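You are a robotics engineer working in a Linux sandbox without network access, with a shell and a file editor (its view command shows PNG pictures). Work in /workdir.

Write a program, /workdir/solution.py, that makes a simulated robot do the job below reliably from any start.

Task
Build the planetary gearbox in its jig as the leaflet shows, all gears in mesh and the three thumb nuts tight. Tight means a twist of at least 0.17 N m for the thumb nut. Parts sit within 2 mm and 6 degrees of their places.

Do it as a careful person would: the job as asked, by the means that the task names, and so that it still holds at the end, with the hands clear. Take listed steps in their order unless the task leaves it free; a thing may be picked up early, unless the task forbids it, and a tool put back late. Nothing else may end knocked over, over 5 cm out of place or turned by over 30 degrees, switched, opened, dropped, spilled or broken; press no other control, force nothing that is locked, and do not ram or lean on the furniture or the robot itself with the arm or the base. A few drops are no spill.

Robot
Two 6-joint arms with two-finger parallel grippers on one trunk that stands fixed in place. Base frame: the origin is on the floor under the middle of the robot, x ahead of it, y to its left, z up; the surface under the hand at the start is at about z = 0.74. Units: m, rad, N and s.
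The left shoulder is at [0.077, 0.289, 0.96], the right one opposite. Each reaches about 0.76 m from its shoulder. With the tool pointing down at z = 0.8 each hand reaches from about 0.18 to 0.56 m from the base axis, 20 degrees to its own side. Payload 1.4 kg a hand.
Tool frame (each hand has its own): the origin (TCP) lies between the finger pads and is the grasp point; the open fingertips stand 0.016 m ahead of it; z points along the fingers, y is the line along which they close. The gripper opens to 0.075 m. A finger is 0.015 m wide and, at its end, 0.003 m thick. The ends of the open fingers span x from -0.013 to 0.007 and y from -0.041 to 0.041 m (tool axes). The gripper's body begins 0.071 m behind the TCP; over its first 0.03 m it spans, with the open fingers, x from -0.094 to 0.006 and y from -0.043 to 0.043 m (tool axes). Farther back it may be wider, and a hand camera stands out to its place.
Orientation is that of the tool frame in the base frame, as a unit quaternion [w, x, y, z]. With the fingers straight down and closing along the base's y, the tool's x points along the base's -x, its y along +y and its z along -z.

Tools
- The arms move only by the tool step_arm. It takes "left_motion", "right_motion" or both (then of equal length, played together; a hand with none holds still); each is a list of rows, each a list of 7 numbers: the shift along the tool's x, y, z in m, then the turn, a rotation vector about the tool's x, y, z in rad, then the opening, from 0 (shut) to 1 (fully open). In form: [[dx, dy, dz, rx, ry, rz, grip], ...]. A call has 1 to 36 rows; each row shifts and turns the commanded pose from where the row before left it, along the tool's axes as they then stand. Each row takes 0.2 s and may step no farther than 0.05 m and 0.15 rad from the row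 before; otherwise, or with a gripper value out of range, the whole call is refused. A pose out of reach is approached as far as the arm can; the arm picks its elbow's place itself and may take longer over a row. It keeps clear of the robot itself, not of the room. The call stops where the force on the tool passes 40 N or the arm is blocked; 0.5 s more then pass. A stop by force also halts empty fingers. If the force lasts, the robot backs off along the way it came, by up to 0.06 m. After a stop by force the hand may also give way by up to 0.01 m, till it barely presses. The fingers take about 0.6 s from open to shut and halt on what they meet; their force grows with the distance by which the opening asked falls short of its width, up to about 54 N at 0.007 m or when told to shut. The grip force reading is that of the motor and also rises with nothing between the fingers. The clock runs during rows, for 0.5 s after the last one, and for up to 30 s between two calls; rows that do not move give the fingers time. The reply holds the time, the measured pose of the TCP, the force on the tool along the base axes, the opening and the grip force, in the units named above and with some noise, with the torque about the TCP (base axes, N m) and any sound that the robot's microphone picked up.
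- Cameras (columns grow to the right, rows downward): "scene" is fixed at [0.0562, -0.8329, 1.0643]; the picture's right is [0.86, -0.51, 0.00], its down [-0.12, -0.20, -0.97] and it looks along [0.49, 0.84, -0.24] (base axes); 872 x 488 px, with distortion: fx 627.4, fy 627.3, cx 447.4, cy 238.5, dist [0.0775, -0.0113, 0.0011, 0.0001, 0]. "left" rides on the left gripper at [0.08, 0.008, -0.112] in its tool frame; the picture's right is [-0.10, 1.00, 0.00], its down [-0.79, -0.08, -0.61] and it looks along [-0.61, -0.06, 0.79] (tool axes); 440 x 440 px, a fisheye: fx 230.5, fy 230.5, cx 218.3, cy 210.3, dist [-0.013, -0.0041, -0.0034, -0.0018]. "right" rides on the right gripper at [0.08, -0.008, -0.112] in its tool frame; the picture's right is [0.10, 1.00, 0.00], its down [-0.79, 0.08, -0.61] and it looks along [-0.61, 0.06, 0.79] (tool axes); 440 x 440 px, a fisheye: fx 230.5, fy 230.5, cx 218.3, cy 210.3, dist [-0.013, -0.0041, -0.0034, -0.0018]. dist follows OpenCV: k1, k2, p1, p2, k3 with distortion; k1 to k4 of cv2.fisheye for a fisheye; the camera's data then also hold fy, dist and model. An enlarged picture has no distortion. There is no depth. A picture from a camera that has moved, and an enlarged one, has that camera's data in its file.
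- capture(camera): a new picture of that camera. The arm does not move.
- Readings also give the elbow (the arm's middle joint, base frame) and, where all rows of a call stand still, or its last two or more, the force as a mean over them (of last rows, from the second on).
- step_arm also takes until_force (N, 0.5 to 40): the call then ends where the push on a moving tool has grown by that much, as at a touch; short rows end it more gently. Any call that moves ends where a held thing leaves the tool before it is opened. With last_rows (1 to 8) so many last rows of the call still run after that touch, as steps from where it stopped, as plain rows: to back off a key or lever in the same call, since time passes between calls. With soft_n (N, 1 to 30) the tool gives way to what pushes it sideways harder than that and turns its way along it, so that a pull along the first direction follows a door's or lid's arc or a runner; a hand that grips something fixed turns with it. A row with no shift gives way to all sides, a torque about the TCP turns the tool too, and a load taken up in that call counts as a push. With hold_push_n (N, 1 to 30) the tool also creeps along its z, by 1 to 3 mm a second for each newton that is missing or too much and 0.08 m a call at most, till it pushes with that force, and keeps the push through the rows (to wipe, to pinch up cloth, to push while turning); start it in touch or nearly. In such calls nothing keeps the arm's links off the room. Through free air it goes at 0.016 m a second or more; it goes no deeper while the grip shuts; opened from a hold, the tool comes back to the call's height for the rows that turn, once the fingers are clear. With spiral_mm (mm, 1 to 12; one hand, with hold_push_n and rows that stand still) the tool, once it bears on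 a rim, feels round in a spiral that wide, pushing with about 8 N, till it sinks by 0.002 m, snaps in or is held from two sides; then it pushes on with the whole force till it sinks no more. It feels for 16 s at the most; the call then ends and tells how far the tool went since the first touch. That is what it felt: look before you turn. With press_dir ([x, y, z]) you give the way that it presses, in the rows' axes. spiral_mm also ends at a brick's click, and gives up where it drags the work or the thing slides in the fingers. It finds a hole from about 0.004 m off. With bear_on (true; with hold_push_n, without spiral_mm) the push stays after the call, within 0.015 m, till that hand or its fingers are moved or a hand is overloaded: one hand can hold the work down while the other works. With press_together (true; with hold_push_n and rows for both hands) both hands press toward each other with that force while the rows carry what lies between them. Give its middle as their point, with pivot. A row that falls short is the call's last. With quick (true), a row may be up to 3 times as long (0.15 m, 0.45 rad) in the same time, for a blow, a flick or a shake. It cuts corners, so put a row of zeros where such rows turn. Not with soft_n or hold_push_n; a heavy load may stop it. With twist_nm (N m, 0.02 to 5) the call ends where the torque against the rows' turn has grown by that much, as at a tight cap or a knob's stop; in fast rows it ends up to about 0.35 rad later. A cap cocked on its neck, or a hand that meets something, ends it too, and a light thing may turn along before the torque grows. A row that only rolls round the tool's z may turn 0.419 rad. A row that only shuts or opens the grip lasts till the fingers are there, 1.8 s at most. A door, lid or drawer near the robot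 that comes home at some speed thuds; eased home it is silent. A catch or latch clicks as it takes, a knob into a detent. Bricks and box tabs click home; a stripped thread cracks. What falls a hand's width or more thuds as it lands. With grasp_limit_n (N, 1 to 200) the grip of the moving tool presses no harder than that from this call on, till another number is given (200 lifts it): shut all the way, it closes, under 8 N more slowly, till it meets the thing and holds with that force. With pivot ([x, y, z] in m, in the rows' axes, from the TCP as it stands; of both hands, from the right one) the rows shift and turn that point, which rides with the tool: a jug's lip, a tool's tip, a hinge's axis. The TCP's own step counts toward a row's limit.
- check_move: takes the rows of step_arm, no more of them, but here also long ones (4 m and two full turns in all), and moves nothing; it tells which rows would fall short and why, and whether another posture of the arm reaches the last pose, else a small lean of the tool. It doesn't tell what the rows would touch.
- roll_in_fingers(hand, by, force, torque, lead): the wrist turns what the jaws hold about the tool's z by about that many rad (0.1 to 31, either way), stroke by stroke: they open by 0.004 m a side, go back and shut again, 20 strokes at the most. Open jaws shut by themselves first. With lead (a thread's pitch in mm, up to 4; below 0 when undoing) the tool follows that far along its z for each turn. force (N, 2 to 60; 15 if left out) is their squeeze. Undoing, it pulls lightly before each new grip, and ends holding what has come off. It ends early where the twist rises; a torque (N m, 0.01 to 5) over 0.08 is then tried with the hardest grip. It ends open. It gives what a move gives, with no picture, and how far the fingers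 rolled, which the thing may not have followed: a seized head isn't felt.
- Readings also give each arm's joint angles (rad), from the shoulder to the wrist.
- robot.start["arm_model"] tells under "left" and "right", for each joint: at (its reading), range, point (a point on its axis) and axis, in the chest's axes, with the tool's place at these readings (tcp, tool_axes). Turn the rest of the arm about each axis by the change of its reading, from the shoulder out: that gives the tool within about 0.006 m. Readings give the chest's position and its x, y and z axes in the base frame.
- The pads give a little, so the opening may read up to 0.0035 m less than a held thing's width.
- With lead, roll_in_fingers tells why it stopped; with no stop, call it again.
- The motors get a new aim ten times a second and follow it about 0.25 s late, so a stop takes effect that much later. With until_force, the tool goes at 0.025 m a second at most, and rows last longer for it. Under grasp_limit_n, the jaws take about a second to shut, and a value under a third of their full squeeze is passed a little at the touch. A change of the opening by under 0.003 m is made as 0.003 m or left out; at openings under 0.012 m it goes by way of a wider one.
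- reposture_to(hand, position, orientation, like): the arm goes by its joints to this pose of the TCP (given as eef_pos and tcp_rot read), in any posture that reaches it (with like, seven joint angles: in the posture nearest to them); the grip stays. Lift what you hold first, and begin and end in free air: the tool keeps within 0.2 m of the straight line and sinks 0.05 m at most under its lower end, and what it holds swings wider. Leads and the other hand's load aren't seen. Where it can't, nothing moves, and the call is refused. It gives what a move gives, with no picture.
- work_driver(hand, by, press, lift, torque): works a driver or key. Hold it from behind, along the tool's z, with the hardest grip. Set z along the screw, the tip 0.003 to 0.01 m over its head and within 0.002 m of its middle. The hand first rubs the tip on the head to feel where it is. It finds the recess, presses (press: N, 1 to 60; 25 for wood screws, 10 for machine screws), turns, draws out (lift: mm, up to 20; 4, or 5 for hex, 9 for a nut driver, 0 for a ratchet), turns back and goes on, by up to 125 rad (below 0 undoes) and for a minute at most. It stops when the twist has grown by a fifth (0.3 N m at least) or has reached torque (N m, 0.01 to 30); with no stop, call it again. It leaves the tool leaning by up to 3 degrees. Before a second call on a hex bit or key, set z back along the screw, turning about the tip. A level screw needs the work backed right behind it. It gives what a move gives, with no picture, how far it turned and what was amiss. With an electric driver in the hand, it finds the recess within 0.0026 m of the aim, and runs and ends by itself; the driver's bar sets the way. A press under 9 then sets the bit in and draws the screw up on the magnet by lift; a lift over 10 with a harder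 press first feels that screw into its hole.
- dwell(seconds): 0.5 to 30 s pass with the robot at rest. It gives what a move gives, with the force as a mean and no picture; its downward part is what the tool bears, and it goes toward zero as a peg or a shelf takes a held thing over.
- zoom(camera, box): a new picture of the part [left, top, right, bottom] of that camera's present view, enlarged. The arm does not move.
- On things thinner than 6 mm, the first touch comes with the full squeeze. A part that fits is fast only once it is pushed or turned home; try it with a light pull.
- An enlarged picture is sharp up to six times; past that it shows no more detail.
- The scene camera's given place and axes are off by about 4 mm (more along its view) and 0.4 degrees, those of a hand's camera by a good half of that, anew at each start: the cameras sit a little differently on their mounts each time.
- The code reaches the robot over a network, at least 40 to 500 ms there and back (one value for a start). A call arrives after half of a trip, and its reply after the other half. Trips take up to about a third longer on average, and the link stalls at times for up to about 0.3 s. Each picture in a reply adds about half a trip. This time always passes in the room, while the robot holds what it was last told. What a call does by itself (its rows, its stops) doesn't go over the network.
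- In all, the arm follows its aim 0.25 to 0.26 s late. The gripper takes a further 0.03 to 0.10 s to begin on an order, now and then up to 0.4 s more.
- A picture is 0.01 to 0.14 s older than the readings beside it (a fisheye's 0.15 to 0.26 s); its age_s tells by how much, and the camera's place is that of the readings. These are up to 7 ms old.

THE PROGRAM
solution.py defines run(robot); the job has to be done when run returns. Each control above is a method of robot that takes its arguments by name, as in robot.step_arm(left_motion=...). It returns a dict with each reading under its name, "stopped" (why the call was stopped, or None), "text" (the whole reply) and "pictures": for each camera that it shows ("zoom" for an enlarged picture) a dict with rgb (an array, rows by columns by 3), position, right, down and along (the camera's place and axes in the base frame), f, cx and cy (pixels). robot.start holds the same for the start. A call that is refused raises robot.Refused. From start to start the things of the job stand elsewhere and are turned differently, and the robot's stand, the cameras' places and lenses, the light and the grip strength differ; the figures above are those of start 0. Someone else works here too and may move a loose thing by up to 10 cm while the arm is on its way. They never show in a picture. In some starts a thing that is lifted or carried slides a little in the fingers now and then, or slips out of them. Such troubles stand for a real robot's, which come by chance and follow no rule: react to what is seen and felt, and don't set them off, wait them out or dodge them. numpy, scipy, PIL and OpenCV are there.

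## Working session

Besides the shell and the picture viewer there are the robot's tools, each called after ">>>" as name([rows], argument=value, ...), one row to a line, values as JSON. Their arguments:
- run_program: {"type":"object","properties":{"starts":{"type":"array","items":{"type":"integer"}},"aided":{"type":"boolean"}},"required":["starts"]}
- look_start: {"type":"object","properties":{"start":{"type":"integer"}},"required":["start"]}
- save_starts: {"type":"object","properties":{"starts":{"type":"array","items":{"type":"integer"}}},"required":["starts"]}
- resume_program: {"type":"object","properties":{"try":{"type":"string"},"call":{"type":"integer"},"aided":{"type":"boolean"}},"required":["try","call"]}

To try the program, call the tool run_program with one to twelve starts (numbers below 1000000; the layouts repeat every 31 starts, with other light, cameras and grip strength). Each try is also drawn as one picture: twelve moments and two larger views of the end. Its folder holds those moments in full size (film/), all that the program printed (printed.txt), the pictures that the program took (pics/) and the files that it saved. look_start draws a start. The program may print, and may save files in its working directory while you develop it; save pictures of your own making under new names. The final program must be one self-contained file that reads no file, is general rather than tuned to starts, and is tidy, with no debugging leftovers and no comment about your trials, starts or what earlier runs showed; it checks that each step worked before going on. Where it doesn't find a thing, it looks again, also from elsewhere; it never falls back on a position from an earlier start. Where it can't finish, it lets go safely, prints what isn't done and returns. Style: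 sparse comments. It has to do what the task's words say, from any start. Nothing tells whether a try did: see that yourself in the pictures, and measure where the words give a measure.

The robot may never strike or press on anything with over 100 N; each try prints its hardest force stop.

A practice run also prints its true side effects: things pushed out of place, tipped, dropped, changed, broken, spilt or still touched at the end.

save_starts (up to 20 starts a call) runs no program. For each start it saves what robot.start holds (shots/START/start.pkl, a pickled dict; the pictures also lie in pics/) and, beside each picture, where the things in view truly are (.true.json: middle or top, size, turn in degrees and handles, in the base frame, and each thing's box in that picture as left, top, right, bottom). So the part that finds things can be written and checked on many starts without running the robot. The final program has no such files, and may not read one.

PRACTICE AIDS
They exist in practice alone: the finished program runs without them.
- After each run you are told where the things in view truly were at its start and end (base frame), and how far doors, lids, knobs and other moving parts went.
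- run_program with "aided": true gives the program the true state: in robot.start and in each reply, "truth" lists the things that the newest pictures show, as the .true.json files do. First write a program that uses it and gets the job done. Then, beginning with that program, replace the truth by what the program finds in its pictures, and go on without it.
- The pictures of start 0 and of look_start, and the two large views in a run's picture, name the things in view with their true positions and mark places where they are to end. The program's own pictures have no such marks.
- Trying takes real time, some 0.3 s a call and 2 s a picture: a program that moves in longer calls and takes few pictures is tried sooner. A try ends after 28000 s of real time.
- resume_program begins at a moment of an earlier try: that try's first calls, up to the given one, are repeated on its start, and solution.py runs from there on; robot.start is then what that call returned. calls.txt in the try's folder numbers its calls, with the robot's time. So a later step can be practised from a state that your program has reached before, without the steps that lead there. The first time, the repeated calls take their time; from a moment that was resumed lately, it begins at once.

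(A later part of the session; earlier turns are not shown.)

```bash
cd /workdir; wc -l src/*.py dev/*.py; cat src/a_geom.py src/b_mesh.py src/c_parts.py
```

```text
   109 src/a_geom.py
    96 src/b_mesh.py
   152 src/c_parts.py
   223 src/d_view.py
   119 src/dd_find.py
   213 src/e_arm.py
   102 src/f_space.py
   160 src/g_bench.py
    99 src/h_scout.py
   172 src/i_handle.py
   272 src/j_build.py
   121 src/k_nuts.py
    78 dev/base0.py
    36 dev/calib.py
     7 dev/data.py
    22 dev/exp1.py
    44 dev/exp2.py
    45 dev/exp3.py
    34 dev/exp4.py
     8 dev/exp5.py
    28 dev/exp6.py
    56 dev/exp7.py
    16 dev/exp8.py
   131 dev/hook.py
    12 dev/lint.py
    68 dev/mock.py
    58 dev/models.py
    18 dev/mont.py
    24 dev/show.py
    19 dev/t1.py
    10 dev/t10.py
    41 dev/t11.py
    10 dev/t12.py
    26 dev/t13.py
    24 dev/t14.py
     6 dev/t15.py
    10 dev/t16.py
     5 dev/t17.py
    20 dev/t18.py
    16 dev/t19.py
    29 dev/t2.py
    12 dev/t20.py
    24 dev/t21.py
    22 dev/t22.py
    29 dev/t23.py
    20 dev/t24.py
    24 dev/t25.py
     6 dev/t26.py
    11 dev/t27.py
    14 dev/t28.py
    21 dev/t29.py
    38 dev/t3.py
    19 dev/t30.py
    23 dev/t4.py
    38 dev/t5.py
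     6 dev/t6.py
    11 dev/t7.py
    14 dev/t8.py
     8 dev/t9.py
    14 dev/truth.py
    15 dev/vis.py
  3108 total
"""Builds the two-stage planetary gearbox in its jig, guided by the hand cameras."""
import itertools

import cv2
import numpy as np
from scipy.spatial.transform import Rotation

MM = 1e-3
DEG = np.pi / 180
EX, EY, EZ = np.eye(3)


class Trouble(Exception):
    """A step did not work out."""


# ---------------------------------------------------------------- rigid motions

def rot(v):
    return Rotation.from_rotvec(np.array(v, float).reshape(-1, 3)).as_matrix().reshape(np.shape(v) + (3,))


def rotvec(R):
    return Rotation.from_matrix(np.array(R).reshape(-1, 3, 3)).as_rotvec().reshape(np.shape(R)[:-1])


def pose(R=np.eye(3), p=(0, 0, 0)):
    T = np.zeros(np.broadcast_shapes(np.shape(R)[:-2], np.shape(p)[:-1]) + (4, 4))
    T[..., :3, :3], T[..., :3, 3], T[..., 3, 3] = R, p, 1
    return T


def inv(T):
    R = T[..., :3, :3].swapaxes(-1, -2)
    return pose(R, -(R @ T[..., :3, 3:])[..., 0])


def shift(x=0.0, y=0.0, z=0.0):
    return pose(p=(x, y, z))


def about(axis, angle):
    return rot(np.multiply.outer(angle, axis))


def spin(angle):
    return pose(about(EZ, angle))


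def raised(T, height):
    return shift(z=height) @ T


def apply(T, points):
    return points @ T[:3, :3].T + T[:3, 3]


def moved(T, step):
    """T shifted by step[:3] and turned about its own origin by step[3:], in the outer axes."""
    return pose(rot(step[..., 3:]) @ T[..., :3, :3], T[..., :3, 3] + step[..., :3])


def between(A, B):
    turn = rotvec(B[..., :3, :3] @ A[..., :3, :3].swapaxes(-1, -2))
    return np.concatenate([B[..., :3, 3] - A[..., :3, 3], turn], -1)


def norm(v):
    return np.linalg.norm(v, axis=-1)


def unit(v):
    return v / np.maximum(norm(v), 1e-12)[..., None]


def wrap(angle, period=2 * np.pi):
    return (angle + period / 2) % period - period / 2


def tilt_of(T):
    return np.arccos(np.clip(T[..., 2, 2], -1, 1))


def yaw_of(T):
    return np.arctan2(T[..., 1, 0] - T[..., 0, 1], T[..., 0, 0] + T[..., 1, 1])


def aligning(a, b):
    """The least rotation that takes direction a to b."""
    axis = np.cross(a, b)
    angle = np.arctan2(norm(axis), np.dot(a, b))
    if norm(axis) < 1e-9:
        axis = np.cross(a, EX if abs(a[0]) < 0.9 else EY)
    return rot(unit(axis) * angle)


def polar(radius, angle):
    return np.stack([radius * np.cos(angle), radius * np.sin(angle)], -1)


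def leeway(shift_mm, tilt_deg, turn_deg, rise_mm=None):
    """How far a pose may be off, per axis."""
    rise_mm = shift_mm if rise_mm is None else rise_mm
    return np.array([shift_mm * MM, shift_mm * MM, rise_mm * MM, tilt_deg * DEG, tilt_deg * DEG, turn_deg * DEG])


def pointing(heading, pitch):
    """A tool that points down, leans by pitch toward the heading, and closes across it."""
    return about(EZ, heading) @ about(EY, -np.asarray(pitch)) @ np.diag([-1.0, 1, -1])


# ---------------------------------------------------------------- meshes (sizes in mm)

def circle(radius, n=24, at=(0, 0), phase=0.0):
    return polar(radius, phase + np.arange(n) * 2 * np.pi / n) + at


def polygon(apothem, sides, n, at=(0, 0), phase=0.0):
    """A regular polygon given by n points, with a flat facing the phase."""
    angle = np.arange(n) * 2 * np.pi / n
    return polar(apothem / np.cos(wrap(angle, 2 * np.pi / sides)), angle + phase) + at


def mirrored(half, turn=0.0):
    half = np.array(half, float)
    return np.vstack([half * (1, -1), half[::-1]]) @ rot(EZ * turn)[:2, :2].T


def solid(*rings, skin='body'):
    """A closed surface through (outline, z) rings: up the outside, down the inside."""
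    return np.array([np.c_[o, np.full(len(o), z)] for o, z in rings]) * MM, skin


def capped(*rings, skin='body'):
    first, last = [(o * 0 + o.mean(0), z) for o, z in (rings[0], rings[-1])]
    return solid(first, *rings, last, skin=skin)


def turned(profile, at=(0, 0), skin='body', n=24):
    return solid(*[(circle(r, n, at), z) for r, z in profile], skin=skin)


def slab(outline, z0, z1, skin='body'):
    return capped((outline, z0), (outline, z1), skin=skin)


def box(x0, x1, y0, y1, z0, z1, skin='body', turn=0.0):
    corners = np.array([(x0, y0), (x1, y0), (x1, y1), (x0, y1)], float)
    return slab(corners @ rot(EZ * turn)[:2, :2].T, z0, z1, skin)


def pin(radius, z0, z1, chamfer, at=(0, 0), skin='steel'):
    return turned([(0, z0), (radius, z0), (radius, z1 - chamfer), (radius - chamfer, z1), (0, z1)], at, skin)


def holed(outer, hole, chamfer, height):
    middle = outer.mean(0)
    mouth = middle + (hole - middle) * (1 + chamfer / np.linalg.norm(hole - middle, axis=1).min())
    return solid((mouth, 0), (outer, 0), (outer, height), (mouth, height), (hole, height - chamfer), (hole, chamfer))


def ragged(counts):
    """For groups of the given sizes: each member's group and its place in it."""
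    group = np.repeat(np.arange(len(counts)), counts)
    return group, np.arange(len(group)) - np.repeat(np.cumsum(counts) - counts, counts)


class Mesh:
    def __init__(self, solids):
        points, quads, edges, sides, skins, rounded = [], [], [], [], [], []
        for rings, skin in solids:
            r, n = rings.shape[:2]
            i = np.arange(r * n).reshape(r, n)
            after, above = np.roll(i, -1, 1), np.roll(i, -1, 0)
            base = sum(map(len, points))
            points.append(rings.reshape(-1, 3))
            quads.append(base + np.stack([i, after, np.roll(after, -1, 0), above], -1).reshape(-1, 4))
            edges += [base + np.stack([i, other], -1).reshape(-1, 2) for other in (after, above)]
            sides += [base + np.stack([i, np.roll(i, 1, axis)], -1).reshape(-1, 2) for axis in (0, 1)]
            skins += [skin] * (r * n)
            rounded += [False] * (r * n) + [n > 10] * (r * n)
        self.points, self.quads, self.skins = np.vstack(points), np.vstack(quads), np.array(skins)
        corners = self.points[self.quads]
        area = np.cross(corners[:, 2] - corners[:, 0], corners[:, 3] - corners[:, 1]) / 2
        real = np.linalg.norm(area, axis=1) > 1e-11
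        self.normals, self.middles = unit(area) * real[:, None], corners.mean(1)
        edges, sides = np.vstack(edges), np.vstack(sides)
        bend = np.einsum('ij,ij->i', self.normals[sides[:, 0]], self.normals[sides[:, 1]])
        length = np.linalg.norm(self.points[edges[:, 0]] - self.points[edges[:, 1]], axis=1)
        keep = (length > 1e-5) & (bend < 0.9999) & real[sides].all(1)
        self.edges, self.sides = edges[keep], sides[keep]
        self.sharp = (bend < np.where(rounded, 0.55, 0.85))[keep]
        self.middle = self.points.mean(0)
        self.radius = np.linalg.norm(self.points - self.middle, axis=1).max()

    def surface(self, spacing):
        """Points all over the surface, one to each cube of that size."""
        a, b, c, d = self.points[self.quads].transpose(1, 0, 2)
        across, along = (np.ceil(np.maximum(np.linalg.norm(p, axis=1), np.linalg.norm(q, axis=1)) / spacing * 1.3).astype(int) + 1
                         for p, q in ((b - a, c - d), (d - a, c - b)))
        k, place = ragged(across * along)
        u = (place % across[k] / np.maximum(across[k] - 1, 1))[:, None]
        v = (place // across[k] / np.maximum(along[k] - 1, 1))[:, None]
        points = (a[k] * (1 - u) + b[k] * u) * (1 - v) + (d[k] * (1 - u) + c[k] * u) * v
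        return points[np.unique(np.round(points / spacing) @ (1, 1e4, 1e8), return_index=True)[1]]


# ---------------------------------------------------------------- the kit

TABLE, BOARD, PLATE = 0.740, 0.754, 0.778
THIRDS = np.arange(3) * 120 * DEG
STUD_CIRCLE, PIN_CIRCLE = 52, 24
STUD_TOP = 54 * MM


def teeth(full, end, count, height, chamfer):
    turns = np.arange(count) * 2 * np.pi / count
    return [capped((mirrored(end, a), 0), (mirrored(full, a), chamfer), (mirrored(full, a), height - chamfer),
                   (mirrored(end, a), height)) for a in turns]


def gear(height):
    full = [(8.8, 1.38), (10.75, 1.6), (11.96, 1.36), (13.6, 0.47)]
    end = [(8.8, 0.8), (10.25, 0.58), (11.26, 0.43), (12.53, 0.24)]
    return teeth(full, end, 12, height, 1.2) + [holed(circle(9.54), polygon(3.11, 12, 24), 0.7, height)]


def hexagon(apothem, z0, z1, chamfer):
    outline = circle(apothem / np.cos(30 * DEG), 6, phase=30 * DEG)
    return capped((outline, z0), (outline, z1 - chamfer), (outline * (1 - chamfer / apothem), z1))


def carrier_arms():
    return [s for a in THIRDS for s in (slab(mirrored([(8.5, 6), (27.5, 6), (30.5, 3)], a), 0, 4.45),
                                        pin(3, 3, 16.2, 1.15, polar(PIN_CIRCLE, a)))]


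def eyes(height):
    return [s for a in THIRDS for s in (
        holed(circle(8, 16, polar(STUD_CIRCLE, a), a), polygon(3.3, 8, 16, polar(STUD_CIRCLE, a), a), 0.85, height),
        box(42, 47, -5.6, 5.6, 0, height, turn=a))]


def ring_solids(height=19.3):
    outer, root = (circle(r, 36, phase=5 * DEG) for r in (44.6, 38.45))
    return (teeth([(34.36, 0.72), (39, 2.07)], [(35.5, 0.2), (39, 1.2)], 36, height, 1.45) + eyes(height)
            + [solid((root, 0), (outer, 0), (outer, height), (root, height))])


def nut_solids():
    knob, core = circle(1, 84) * (11.8 + 0.6 * np.cos(np.arange(84) * np.pi / 3))[:, None], circle(4.1, 84)
    return [solid((core, 4.1), (knob, 4.1), (knob, 14), (core, 14)),
            turned([(4.1, 0), (7.5, 0), (7.5, 5), (4.1, 5)]),
            turned([(3.9, -0.05), (4.2, -0.05), (4.2, 14.05), (3.9, 14.05), (3.15, 13.3), (3.15, 0.7)], skin='brass')]


def base_solids():
    square = circle(1, 48)
    square *= 62 / np.abs(square).max(1, keepdims=True)
    bore = [(circle(r, 48), z) for r, z in ((14.7, 0), (14.15, -0.6), (14.15, -6), (7.8, -6), (7.8, -23.7))]
    blocks = [box(*xy, -23.7, -15.3, turn=k * 90 * DEG) for k in range(4)
              for xy in ((62.3, 70.2, 48.4, 70.2), (48.4, 62.8, 62.3, 70.2))]
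    studs = [pin(2.8, 0, STUD_TOP / MM, 1, polar(STUD_CIRCLE, a)) for a in THIRDS]
    return [solid((square, -23.7), (square, 0), *bore)] + blocks + studs


class Grip:
    """Where two pads can hold a part: the middle, the closing line, the width and the heights they touch."""

    def __init__(self, at, angle, width, low, high, cost=0.0):
        self.at, self.angle, self.cost = np.array(at) * MM, angle * DEG, cost
        self.width, self.low, self.high = width * MM, low * MM, high * MM


class Kind:
    """A sort of part. It looks the same order times in a turn, and rights itself from a tilt of steady degrees."""

    def __init__(self, name, colour, solids, order, grips, steady, flips=False):
        self.name, self.colour, self.mesh, self.order, self.grips = name, colour, Mesh(solids), order, grips
        self.steady = steady * DEG
        self.bottom, self.top = self.mesh.points[:, 2].min(), self.mesh.points[:, 2].max()
        self.turns = spin(2 * np.pi * np.arange(order) / order)
        self.flips, self.over = flips, pose(rot(EX * np.pi), EZ * self.top)
        self.symmetries = np.concatenate([self.turns, self.turns @ self.over]) if flips else self.turns
        self.cloud = self.mesh.surface(1 * MM)
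        self.grasps = self.aspects = None

    def upward(self, T):
        return T @ self.over if self.flips and T[2, 2] < 0 else T


def across(at, angle, *sizes, **cost):
    return [Grip(at, angle + half, *sizes, **cost) for half in (0, 180)]


def carrier_grips():
    return (across((9.25, 0), 0, 42.5, 0, 4.45) + across((6, 10.4), -30, 47.6, 4.45, 15, cost=0.5)
            + across((17, 0), 90, 12, 0, 4.45, cost=0.5))


BASE = Mesh(base_solids())
STANDS = Mesh([pin(radius, -24, height - 24, 0.3, at) for at, radius, height in (
    ((-26, -112), 6, 5), ((73, -150), 9.5, 21), ((-10, -197.5), 7, 10), ((73, -278.5), 7, 12))])
BEARING = Kind('bearing', 'blue', [
    turned([(12.5, 0), (13.5, 0), (14, 0.5), (14, 7.5), (13.5, 8), (12.5, 8)], skin='steel', n=36),
    turned([(6.7, 0), (8.4, 0), (8.4, 8), (6.7, 8), (6.05, 7.35), (6.05, 0.65)], skin='steel', n=36),
    turned([(8.2, 0.2), (12.7, 0.2), (12.7, 7.8), (8.2, 7.8)], n=36)], 24, [Grip((0, 0), 0, 28, 0, 8)], 50, flips=True)
OUTPUT_CARRIER = Kind('output carrier', 'green', carrier_arms() + [
    slab(circle(12, 20), 0, 4.45), pin(2.5, 3, 14.75, 1.1),
    turned([(0, -20), (4.9, -20), (5.9, -19), (5.9, 1), (0, 1)])], 3, carrier_grips(), 5)
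MIDDLE_SUN = Kind('middle sun', 'yellow', gear(13) + [hexagon(6, 9, 18, 0.8), pin(2.5, 17, 28, 1)], 6,
                  [Grip((0, 0), a, 26.5, 0, 13) for a in (15, 45)], 42)
PLANET = Kind('planet', 'orange', gear(12), 12, [Grip((0, 0), 15, 26.5, 0, 12)], 48, flips=True)
RING = Kind('ring', 'blue', ring_solids(), 3,
            [g for a in range(20, 101, 10) for g in across(polar(39.5, a * DEG), a, 10.2, 0, 19.3)], 25, flips=True)
MIDDLE_CARRIER = Kind('middle carrier', 'white', carrier_arms() + [holed(circle(12), polygon(6.17, 6, 24), 0.8, 4.45)], 3,
                      carrier_grips(), 30)
INPUT_SUN = Kind('input sun', 'red', gear(13) + [pin(6.05, 9, 21.4, 0.3, skin='body'), hexagon(5, 20, 32, 1)], 6,
                 [Grip((0, 0), a, 26.5, 0, 13) for a in (15, 45)] + [Grip((0, 0), 0, 10, 21.4, 31, cost=1.0)], 38)
SPIDER = Kind('spider', 'teal', eyes(5.5) + [holed(circle(14.6), polygon(6.3, 12, 24), 0.9, 5.5)]
              + [box(10, 44.5, -7, 7, 0, 5.5, turn=a) for a in THIRDS], 3,
              [g for r in (22, 27, 33) for g in across((r, 0), 90, 14, 0, 5.5, cost=r / 30)], 25, flips=True)
NUT = Kind('thumb nut', 'black', nut_solids(), 14, [Grip((0, 0), 180 / 14, 24.2, 4.1, 14)], 30)
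CRANK = Kind('crank', 'purple', [
    holed(circle(10.5, phase=30 * DEG), polygon(5.2, 6, 24, phase=30 * DEG), 0.8, 10),
    slab(mirrored([(8, 6.5), (32.1, 6.5), (36.1, 3.1)]), 0, 6.4), pin(6.27, 5, 29, 1.8, (29, 0), 'body')], 1,
    across((0, 0), 90, 21, 0, 10) + across((16, 0), 90, 13, 0, 6.4, cost=0.5)
    + [g for a in range(0, 180, 20) for g in across((29, 0), a, 12.5, 8, 27, cost=1.5)], 22)
KIT = {BEARING: 1, OUTPUT_CARRIER: 1, MIDDLE_SUN: 1, PLANET: 6, RING: 2, MIDDLE_CARRIER: 1, INPUT_SUN: 1,
       SPIDER: 1, NUT: 3, CRANK: 1}


class Part:
    def __init__(self, kind, T):
        self.kind, self.mesh, self.T = kind, kind.mesh, T

    @property
    def middle(self):
        return apply(self.T, self.mesh.middle)


# ---------------------------------------------------------------- the hand's shape, in tool axes

SPAN = 0.075
FINGER = [(-58, -90, 4.2, 27.8, 20), (-40, -60, 3.2, 20.3, 14), (-27, -45, 2.4, 14.8, 8),
          (-9.3, -29.6, 1.4, 7.4, 5), (6, -14.5, 0.55, 4.6, 3.5), (16, -3.2, 0, 2.9, 2.9)]


def finger_solids(width):
    """FINGER lists, for each z: the back edge's x, the inner face's y, and the outer y in front and behind."""
    sections = [(np.array([(back, inner), (6.5, inner), (6.5, front), (back, behind)]) + (0, width / MM / 2), z)
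                for z, back, inner, front, behind in FINGER]
    return [capped(*sections), capped(*[(o[::-1] * (1, -1), z) for o, z in sections])]


PALM = Mesh([box(-98, 9, -66, 66, -84, -57), pin(40, -215, -80, 1, (-44, 0))])
CAMERA_POD = Mesh([box(66, 102, -24, 24, -136, -96)])
```

```bash
cd /workdir; cat src/d_view.py src/dd_find.py
```

```text
# ---------------------------------------------------------------- pictures and model fitting

NEAR = 0.02


class View:
    """A picture without distortion, and the camera's pose T."""

    def __init__(self, rgb, f, cx, cy, T):
        self.rgb, self.f, self.centre, self.T = rgb, f, np.array([cx, cy], float), T
        self.h, self.w = rgb.shape[:2]
        self.soft = cv2.GaussianBlur(np.sqrt(rgb.astype(np.float32) + 12) * 16, (0, 0), 0.8)
        self.colours = {}

    def pixels(self, X):
        return X[..., :2] / np.maximum(X[..., 2:], 1e-4) * self.f + self.centre

    def project(self, P):
        return self.pixels(apply(inv(self.T), P))

    def ray(self, uv):
        uv = np.asarray(uv, float)
        return unit(np.concatenate([(uv - self.centre) / self.f, np.ones_like(uv[..., :1])], -1) @ self.T[:3, :3].T)

    def on_level(self, uv, z):
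        d = self.ray(uv)
        return self.T[:3, 3] + d * (z - self.T[2, 3]) / d[..., 2:]

    def inside(self, uv, margin=0):
        return ((uv >= margin) & (uv <= np.array([self.w, self.h]) - 1 - margin)).all(-1)

    def turned(self, R, middle, cell, half):
        """This picture as a camera with the axes R would see it, about a point and at a given size of a pixel there."""
        X = (middle - self.T[:3, 3]) @ R
        f, centre = X[2] / cell, half - X[:2] / cell
        rays = np.dstack(np.meshgrid(np.arange(2 * half + 1) - centre[0], np.arange(2 * half + 1) - centre[1], f))
        source = self.pixels(rays @ R.T @ self.T[:3, :3]).astype(np.float32)
        rgb = cv2.GaussianBlur(self.rgb, (0, 0), max(0.4 * self.f / f, 0.3))
        view = View(cv2.remap(rgb, source, None, cv2.INTER_LINEAR, borderMode=cv2.BORDER_REPLICATE), f, *centre, pose(R, self.T[:3, 3]))
        view.hand = cv2.remap(self.hand, source, None, cv2.INTER_NEAREST)
        return view

    def draw(self, mesh, T):
        """Nearness and face number of a mesh at each pixel, packed into one integer."""
        M = inv(self.T) @ T
        X, normals = apply(M, mesh.points), mesh.normals @ M[:3, :3].T
        offset = np.einsum('ij,ij->i', normals, apply(M, mesh.middles))
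        faces = np.flatnonzero((offset < -1e-7) & (X[mesh.quads, 2] > NEAR).all(1))
        uv = self.pixels(X)[mesh.quads[faces]]
        top = np.ceil(uv[..., 1].min(1).clip(0, self.h)).astype(int)
        bottom = np.ceil(uv[..., 1].max(1).clip(0, self.h)).astype(int)
        k, row = ragged(bottom - top)
        y = top[k] + row
        a, b = uv[k], np.roll(uv, -1, 1)[k]
        rise = b[..., 1] - a[..., 1]
        t = (y[:, None] - a[..., 1]) / np.where(rise == 0, 1e-12, rise)
        x = a[..., 0] + t * (b[..., 0] - a[..., 0])
        crossed = (t >= 0) & (t <= 1)
        left = np.ceil(np.where(crossed, x, 1e9).min(1).clip(0, self.w)).astype(int)
        right = np.ceil(np.where(crossed, x, -1e9).max(1).clip(0, self.w)).astype(int)
        face = faces[k]
        plane = normals[face] / offset[face, None]
        slope = plane[:, 0] / self.f
        first = slope * (left - self.centre[0]) + plane[:, 1] * (y - self.centre[1]) / self.f + plane[:, 2]
        span, step = ragged(np.maximum(right - left, 0))
        nearness = np.minimum(first[span] + slope[span] * step, 1 / X[:, 2].clip(NEAR).min()).clip(0.1)
        packed = np.zeros(self.h * self.w, np.int64)
        np.maximum.at(packed, (y * self.w + left)[span] + step, ((nearness * 1e6).astype(np.int64) << 16) + face[span] + 1)
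        return packed.reshape(self.h, self.w)

    def cover(self, bodies):
        packed = np.zeros((self.h, self.w), np.int64)
        for mesh, T in bodies:
            uv = self.pixels(apply(inv(self.T) @ T, mesh.points))
            if (uv.max(0) > 0).all() and (uv.min(0) < (self.w, self.h)).all():
                np.maximum(packed, self.draw(mesh, T), out=packed)
        return packed


def depth_of(packed):
    return 1e6 / np.maximum(packed >> 16, 1).astype(np.float32)


def face_of(packed):
    return (packed & 0xFFFF) - 1


def edge_samples(view, mesh, T, cover, spacing):
    """Points on the visible edges of a mesh (own axes), their normals in the picture, and which are outline."""
    M = inv(view.T) @ T
    eye = inv(M)[:3, 3]
    front = np.einsum('ij,ij->i', mesh.normals, eye - mesh.middles) > 0
    f = front[mesh.sides]
    use = (f[:, 0] != f[:, 1]) | (mesh.sharp & f[:, 0])
    ends = mesh.points[mesh.edges[use]]
    X = apply(M, ends)
    ahead = (X[..., 2] > NEAR).all(1)
    ends, uv = ends[ahead], view.pixels(X[ahead])
    run = uv[:, 1] - uv[:, 0]
    length = np.linalg.norm(run, axis=1)
    counts = np.diff(np.floor(np.r_[0, np.cumsum(length.clip(0, 900))] / spacing)).astype(int)
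    k, place = ragged(counts)
    P = ends[k, 0] + ((place + 0.5) / counts[k])[:, None] * (ends[k, 1] - ends[k, 0])
    normal = unit(run[k][:, ::-1] * (1, -1))
    weight = np.clip(length[k] / 4, 0.5, 1)
    X = apply(M, P)
    uv = view.pixels(X)
    ok = view.inside(uv, 4)
    P, normal, weight, z, uv = P[ok], normal[ok], weight[ok], X[ok, 2], uv[ok]
    own = view.draw(mesh, T)
    side = np.round(uv[:, None] + normal[:, None] * np.array([-1.2, 1.2])[:, None]).astype(int)
    beside = own[side[..., 1], side[..., 0]]
    depth, face = depth_of(beside), face_of(beside)
    slack = 0.3 * MM + 2.5 * z / view.f
    ok = depth.max(1) > z - slack
    ok &= (np.abs(depth - z[:, None]) < 3 * slack[:, None]).any(1) | (depth.min(1) > z)
    ok &= depth.min(1) > z - 4 * slack
    bend = np.einsum('ij,ij->i', mesh.normals[face[:, 0]], mesh.normals[face[:, 1]])
    outline = (face < 0).any(1)
    ok &= (face >= 0).any(1)
    ok &= outline | (bend < 0.9) | (np.ptp(depth, axis=1) > 2 * slack) | (mesh.skins[face[:, 0]] != mesh.skins[face[:, 1]])
    if cover is not None:
        at = np.round(uv).astype(int)
        ok &= cover[at[:, 1], at[:, 0]] > z - slack
    normal[face[:, 0] < 0] *= -1
    return P[ok], normal[ok], weight[ok], outline[ok]


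def edge_strength(view, uv, normal, reach):
    """How strong an edge crosses each normal, at steps of one pixel from -reach to reach."""
    steps = np.arange(-reach - 1, reach + 2, dtype=np.float32)
    line = (uv[:, None] + normal[:, None] * steps[:, None]).astype(np.float32)
    aside = (normal[:, None, ::-1] * (1, -1)).astype(np.float32)
    a, b, c = (cv2.remap(view.soft, line + aside * s, None, cv2.INTER_LINEAR, borderMode=cv2.BORDER_REPLICATE) for s in (-1, 0, 1))
    mean = (a + b + c) / 3
    across = np.linalg.norm(mean[:, 2:] - mean[:, :-2], axis=2)
    return np.maximum(across - 0.7 * np.linalg.norm(c - a, axis=2)[:, 1:-1], 0)


def edge_hits(strength, count=3):
    """The offsets and weights of the best few peaks along each normal."""
    reach = strength.shape[1] // 2
    a, b, c = strength[:, :-2], strength[:, 1:-1], strength[:, 2:]
    steps = np.arange(-reach + 1, reach)
    merit = np.where((b >= a) & (b > c), b * b / (b * b + 14.0 ** 2), 0)
    best = np.argsort(-merit * (1 - 0.4 * (steps / reach) ** 2), axis=1)[:, :count]
    offset = steps + 0.5 * (a - c) / np.minimum(a - 2 * b + c, -1e-6)
    return np.take_along_axis(offset, best, 1), np.take_along_axis(merit, best, 1)


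class Fit:
    def __init__(self, T, score, count, info):
        self.T, self.score, self.count, self.info = T, score, count, info


def fit(views, mesh, T, sigma, reaches=(10, 6, 3), covers=None, spacing=4.0, prior=None):
    """Refines the pose of a mesh by its edges. sigma is how far it may go, per axis (m, rad)."""
    prior = T if prior is None else prior
    stiff = np.diag(1 / np.square(sigma))
    covers = covers or [None] * len(views)
    score, count, info = 0.0, 0, stiff
    for reach in reaches:
        found = []
        for view, cover in zip(views, covers):
            P, normal, weight, _ = edge_samples(view, mesh, T, cover, spacing * (1.5 if reach > 4 else 1))
            if len(P) > 5:
                uv = view.project(apply(T, P))
                offsets, merit = edge_hits(edge_strength(view, uv, normal, reach + 1))
                found.append((view, P, normal, weight, np.einsum('ij,ij->i', uv, normal)[:, None] + offsets, merit))
        if not found:
            return Fit(T, 0.0, 0, stiff * 0)
        for width in np.geomspace(reach * 0.6, max(reach * 0.2, 0.6), 5):
            info, pull, total, count = np.zeros((6, 6)), np.zeros(6), 0.0, 0.0
            for view, P, normal, weight, targets, merit in found:
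                arm = P @ T[:3, :3].T
                X = apply(inv(view.T), arm + T[:3, 3])
                misses = targets - np.einsum('ij,ij->i', view.pixels(X), normal)[:, None]
                likely = merit * np.exp(-0.5 * (misses / width) ** 2)
                share = likely / (likely.sum(1, keepdims=True) + 0.15) * weight[:, None]
                grad = np.c_[normal, -np.einsum('ij,ij->i', normal, X[:, :2]) / X[:, 2]] * (view.f / X[:, 2:])
                grad = grad @ view.T[:3, :3].T
                J = np.c_[grad, np.cross(arm, grad)]
                info += (J.T * share.sum(1)) @ J
                pull += J.T @ (share * misses).sum(1)
                total += ((merit * np.exp(-0.5 * (misses / 0.9) ** 2)).max(1) * weight).sum()
                count += weight.sum()
            scale = 1 / (2 + 2 * width) ** 2
            info *= scale
            T = moved(T, np.linalg.solve(info + stiff, pull * scale + stiff @ between(T, prior)))
            score = total / count
    return Fit(T, score, count, info)


def edge_maps(view, blur):
    """Edge strength by direction, in eight bins, spread by blur pixels."""
    gx, gy = (cv2.Sobel(view.soft, cv2.CV_32F, *d, ksize=3) / 4 for d in ((1, 0), (0, 1)))
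    xx, xy, yy = (gx * gx).sum(2), (gx * gy).sum(2), (gy * gy).sum(2)
    maps = []
    for angle in np.arange(8) * np.pi / 8:
        c, s = float(np.cos(angle)), float(np.sin(angle))
        power = np.maximum(c * c * xx + 2 * c * s * xy + s * s * yy - 3 * (s * s * xx - 2 * c * s * xy + c * c * yy), 0)
        maps.append(cv2.GaussianBlur(power / (power + 20.0 ** 2), (0, 0), blur))
    return np.array(maps)


def slides(view, mesh, T, maps, reach, step, cover=None, count=3):
    """The best shifts of a mesh across the picture, as (merit, pose)."""
    P, normal, weight, _ = edge_samples(view, mesh, T, cover, 6.0)
    if len(P) < 10:
        return []
    uv = np.round(view.project(apply(T, P))).astype(int)
    bins = np.round(np.arctan2(normal[:, 1], normal[:, 0]) / np.pi * 8).astype(int) % 8
    steps = np.arange(-(reach // step), reach // step + 1) * step
    padded = np.pad(maps, ((0, 0), (reach, reach), (reach, reach)))
    merit = np.zeros((len(steps), len(steps)), np.float32)
    for (u, v), b in zip(uv + reach + steps[0], bins):
        merit += padded[b, v:v + len(steps) * step:step, u:u + len(steps) * step:step]
    peaks = np.argwhere(merit >= cv2.dilate(merit, np.ones((5, 5))))
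    peaks = peaks[np.argsort(-merit[tuple(peaks.T)])[:count]]
    depth = apply(inv(view.T) @ T, P)[:, 2].mean()
    return [(merit[i, j] / len(P), shift(*view.T[:3, :2] @ steps[[j, i]] * depth / view.f) @ T) for i, j in peaks]



# ---------------------------------------------------------------- finding a part of a known kind in any pose

PATCH = 18      # a part's radius in a search patch, in cells


def ramp(x, none, full):
    return np.clip((x - none) / (full - none), 0, 1)


def colour_map(view, colour, distance):
    """How much each pixel looks like a colour, from 0 to 1."""
    if colour not in view.colours:
        rgb = cv2.GaussianBlur(view.rgb.astype(np.float32), (0, 0), 1)
        red, green, blue = np.moveaxis(np.log(rgb + 15) - 0.43 * np.log(270 - rgb), -1, 0)
        a, b = red - green, green - blue
        wide = np.ones((int(0.018 * view.f / distance) * 2 + 1,) * 2)
        view.colours[colour] = {
            'red': lambda: ramp(a, 0.6, 0.9) * ramp(b - 0.12 * a, 0.25, 0.05),
            'orange': lambda: ramp(a, 0.58, 0.85) * ramp(b - 0.12 * a, 0.05, 0.25) * ramp(b - 2 * a, 0.3, 0),
            'yellow': lambda: ramp(b - 0.6 * a, 0.55, 0.85) * ramp(a, -0.2, 0) * ramp(a, 0.9, 0.7),
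            'green': lambda: ramp(a, -0.15, -0.4) * ramp(b, 0.35, 0.55),
            'teal': lambda: ramp(a, -0.2, -0.5) * ramp(b, 0.55, 0.35) * ramp(b, -0.3, -0.1),
            'blue': lambda: ramp(b, -0.08, -0.3) * ramp(a + 0.2 * b, 0.2, 0.05) * ramp(a - b, -0.2, 0),
            'purple': lambda: ramp(b, -0.08, -0.3) * ramp(a + 0.2 * b, 0.05, 0.2),
            'white': lambda: ramp(cv2.morphologyEx(blue, cv2.MORPH_TOPHAT, wide), 0.3, 0.6) * ramp(np.hypot(a, b), 0.55, 0.35),
            'black': lambda: (ramp(cv2.morphologyEx(red, cv2.MORPH_BLACKHAT, wide), 0.3, 0.8) * ramp(red, 3.1, 2.5)
                              * ramp(np.hypot(a - 0.15, b - 0.25), 0.6, 0.4)),
        }[colour]().astype(np.float32)
    return view.colours[colour]


def silhouette(view, mesh, T, rim):
    """The pixels that show a part's own colour, and those just around it."""
    face = face_of(view.draw(mesh, T))
    grown = cv2.dilate((face >= 0).astype(np.uint8), np.ones((2 * rim + 1,) * 2))
    return (face >= 0) & (mesh.skins == 'body')[face], (face < 0) & (grown > 0)


def aspects(kind):
    """A part as seen from all sides: its rotation in the camera's axes, its edges, its inside and its surround."""
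    if kind.aspects is None:
        kind.aspects, sector = [], 2 * np.pi / kind.order
        stage = View(np.zeros((180, 180, 3), np.uint8), 70 * 0.25 / kind.mesh.radius, 90, 90, shift(z=-0.25))

        def some(rows, count):
            return rows[np.linspace(0, len(rows) - 1, min(len(rows), count)).astype(int)]

        for slant in np.arange(0, 91 if kind.flips else 181, 10) * DEG:
            count = int(np.ceil(sector * np.sin(slant) / np.clip(sector / 3, 10 * DEG, 14 * DEG) - 1e-6)) or 1
            for azimuth in np.arange(count) * sector / count:
                R = about(EX, np.pi - slant) @ about(EZ, azimuth)
                T = pose(R, -R @ kind.mesh.middle)
                P, normal, _, outline = edge_samples(stage, kind.mesh, T, None, 4.0)
                use = np.r_[some(np.flatnonzero(outline), 90), some(np.flatnonzero(~outline), 70 if kind.mesh.radius < 0.03 else 25)]
                spots = [stage.project(apply(T, P[use]))]
                spots += [some(np.argwhere(mask[::2, ::2].T) * 2, 60) for mask in silhouette(stage, kind.mesh, T, 8)]
                kind.aspects.append((R, np.arctan2(*normal[use].T[::-1]), *((s - 90) * PATCH / 70 for s in spots)))
    return kind.aspects


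def alike(kind, A, B, apart, angle):
    if norm(apply(A, kind.mesh.middle) - apply(B, kind.mesh.middle)) > apart:
        return False
    return (np.einsum('ij,kij->k', A[:3, :3], (B @ kind.symmetries)[:, :3, :3]) > 1 + 2 * np.cos(angle)).any()


def guesses(view, kind, middle, reach, counts=(3, 7)):
    """Likely poses of a part that lies about at middle: some upright ones and some of any tilt."""
    cell = kind.mesh.radius / PATCH
    n = int(reach / cell) + 1
    half = int(PATCH * 1.35) + n
    patch = view.turned(aligning(EZ, unit(middle - view.T[:3, 3])), middle, cell / 3, 3 * half)
    camera, colour = patch.T, colour_map(patch, kind.colour, norm(middle - view.T[:3, 3]))
    edges = edge_maps(patch, 1.8)
    layers = np.concatenate([edges - 0.7 * edges.mean(0), [cv2.GaussianBlur(colour, (0, 0), 1.5)]])[:, ::3, ::3].copy()
    windows = np.lib.stride_tricks.sliding_window_view(layers, (2 * n + 1,) * 2, (1, 2))
    rolls = np.arange(0, 360, 7.5) * DEG
    turns = about(EZ, rolls)

    def gather(layer, spots):
        at = np.round(spots @ turns[:, :2, :2].swapaxes(1, 2)).astype(int) + half - n
        return windows[layer, at[..., 1], at[..., 0]].sum(1).reshape(len(at), -1) / max(len(spots), 1)

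    found = []
    for R, angles, rim, inside, around in aspects(kind):
        merit = gather(np.round((angles + rolls[:, None]) / np.pi * 8).astype(int) % 8, rim)
        merit += (0.5 if kind.mesh.radius > 0.03 else 0.15) * (gather(8, inside) - gather(8, around))
        best = merit.argmax(1)
        found += zip(merit.max(1), camera[:3, :3] @ turns @ R, best % (2 * n + 1) - n, best // (2 * n + 1) - n)
    found.sort(key=lambda f: -f[0])
    upright = [f for f in found if (abs(f[1][2, 2]) if kind.flips else f[1][2, 2]) > np.cos(11 * DEG)]
    chosen = []
    for group, total in zip((upright, found), np.cumsum(counts)):
        for _, R, du, dv in group[:300]:
            T = pose(R, middle + camera[:3, :2] @ (du, dv) * cell - R @ kind.mesh.middle)
            if len(chosen) < total and not any(alike(kind, T, other, 3 * cell, 14 * DEG) for other in chosen):
                chosen.append(T)
    return chosen


def match(view, kind, starts, cover):
    """Fits a part from each start and rates the outcome by edges and colour; the best comes first."""
    def rated(T):
        found = fit([view], kind.mesh, T, leeway(5, 12, 12), (16, 11, 7, 5, 3), [cover])
        found.T = kind.upward(found.T)
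        distance = norm(apply(found.T, kind.mesh.middle) - view.T[:3, 3])
        colour, free = colour_map(view, kind.colour, distance), cover > distance
        inside, around = (colour[mask & free] for mask in silhouette(view, kind.mesh, found.T, int(0.002 * view.f / distance) + 1))
        found.colour = inside.sum() / (len(inside) + 30) - around.sum() / (len(around) + 30)
        found.merit = (found.score + 0.25 * found.colour + 0.06 * (tilt_of(found.T) < 5 * DEG)) * min(1, found.count / 60)
        return found

    fits = sorted(map(rated, starts), key=lambda f: -f.merit)
    fits += [rated(f.T) for f in fits[:3]]
    if kind in (MIDDLE_SUN, INPUT_SUN):
        fits.append(rated(max(fits, key=lambda f: f.merit).T @ spin(30 * DEG)))
    return sorted(fits, key=lambda f: -f.merit)
```

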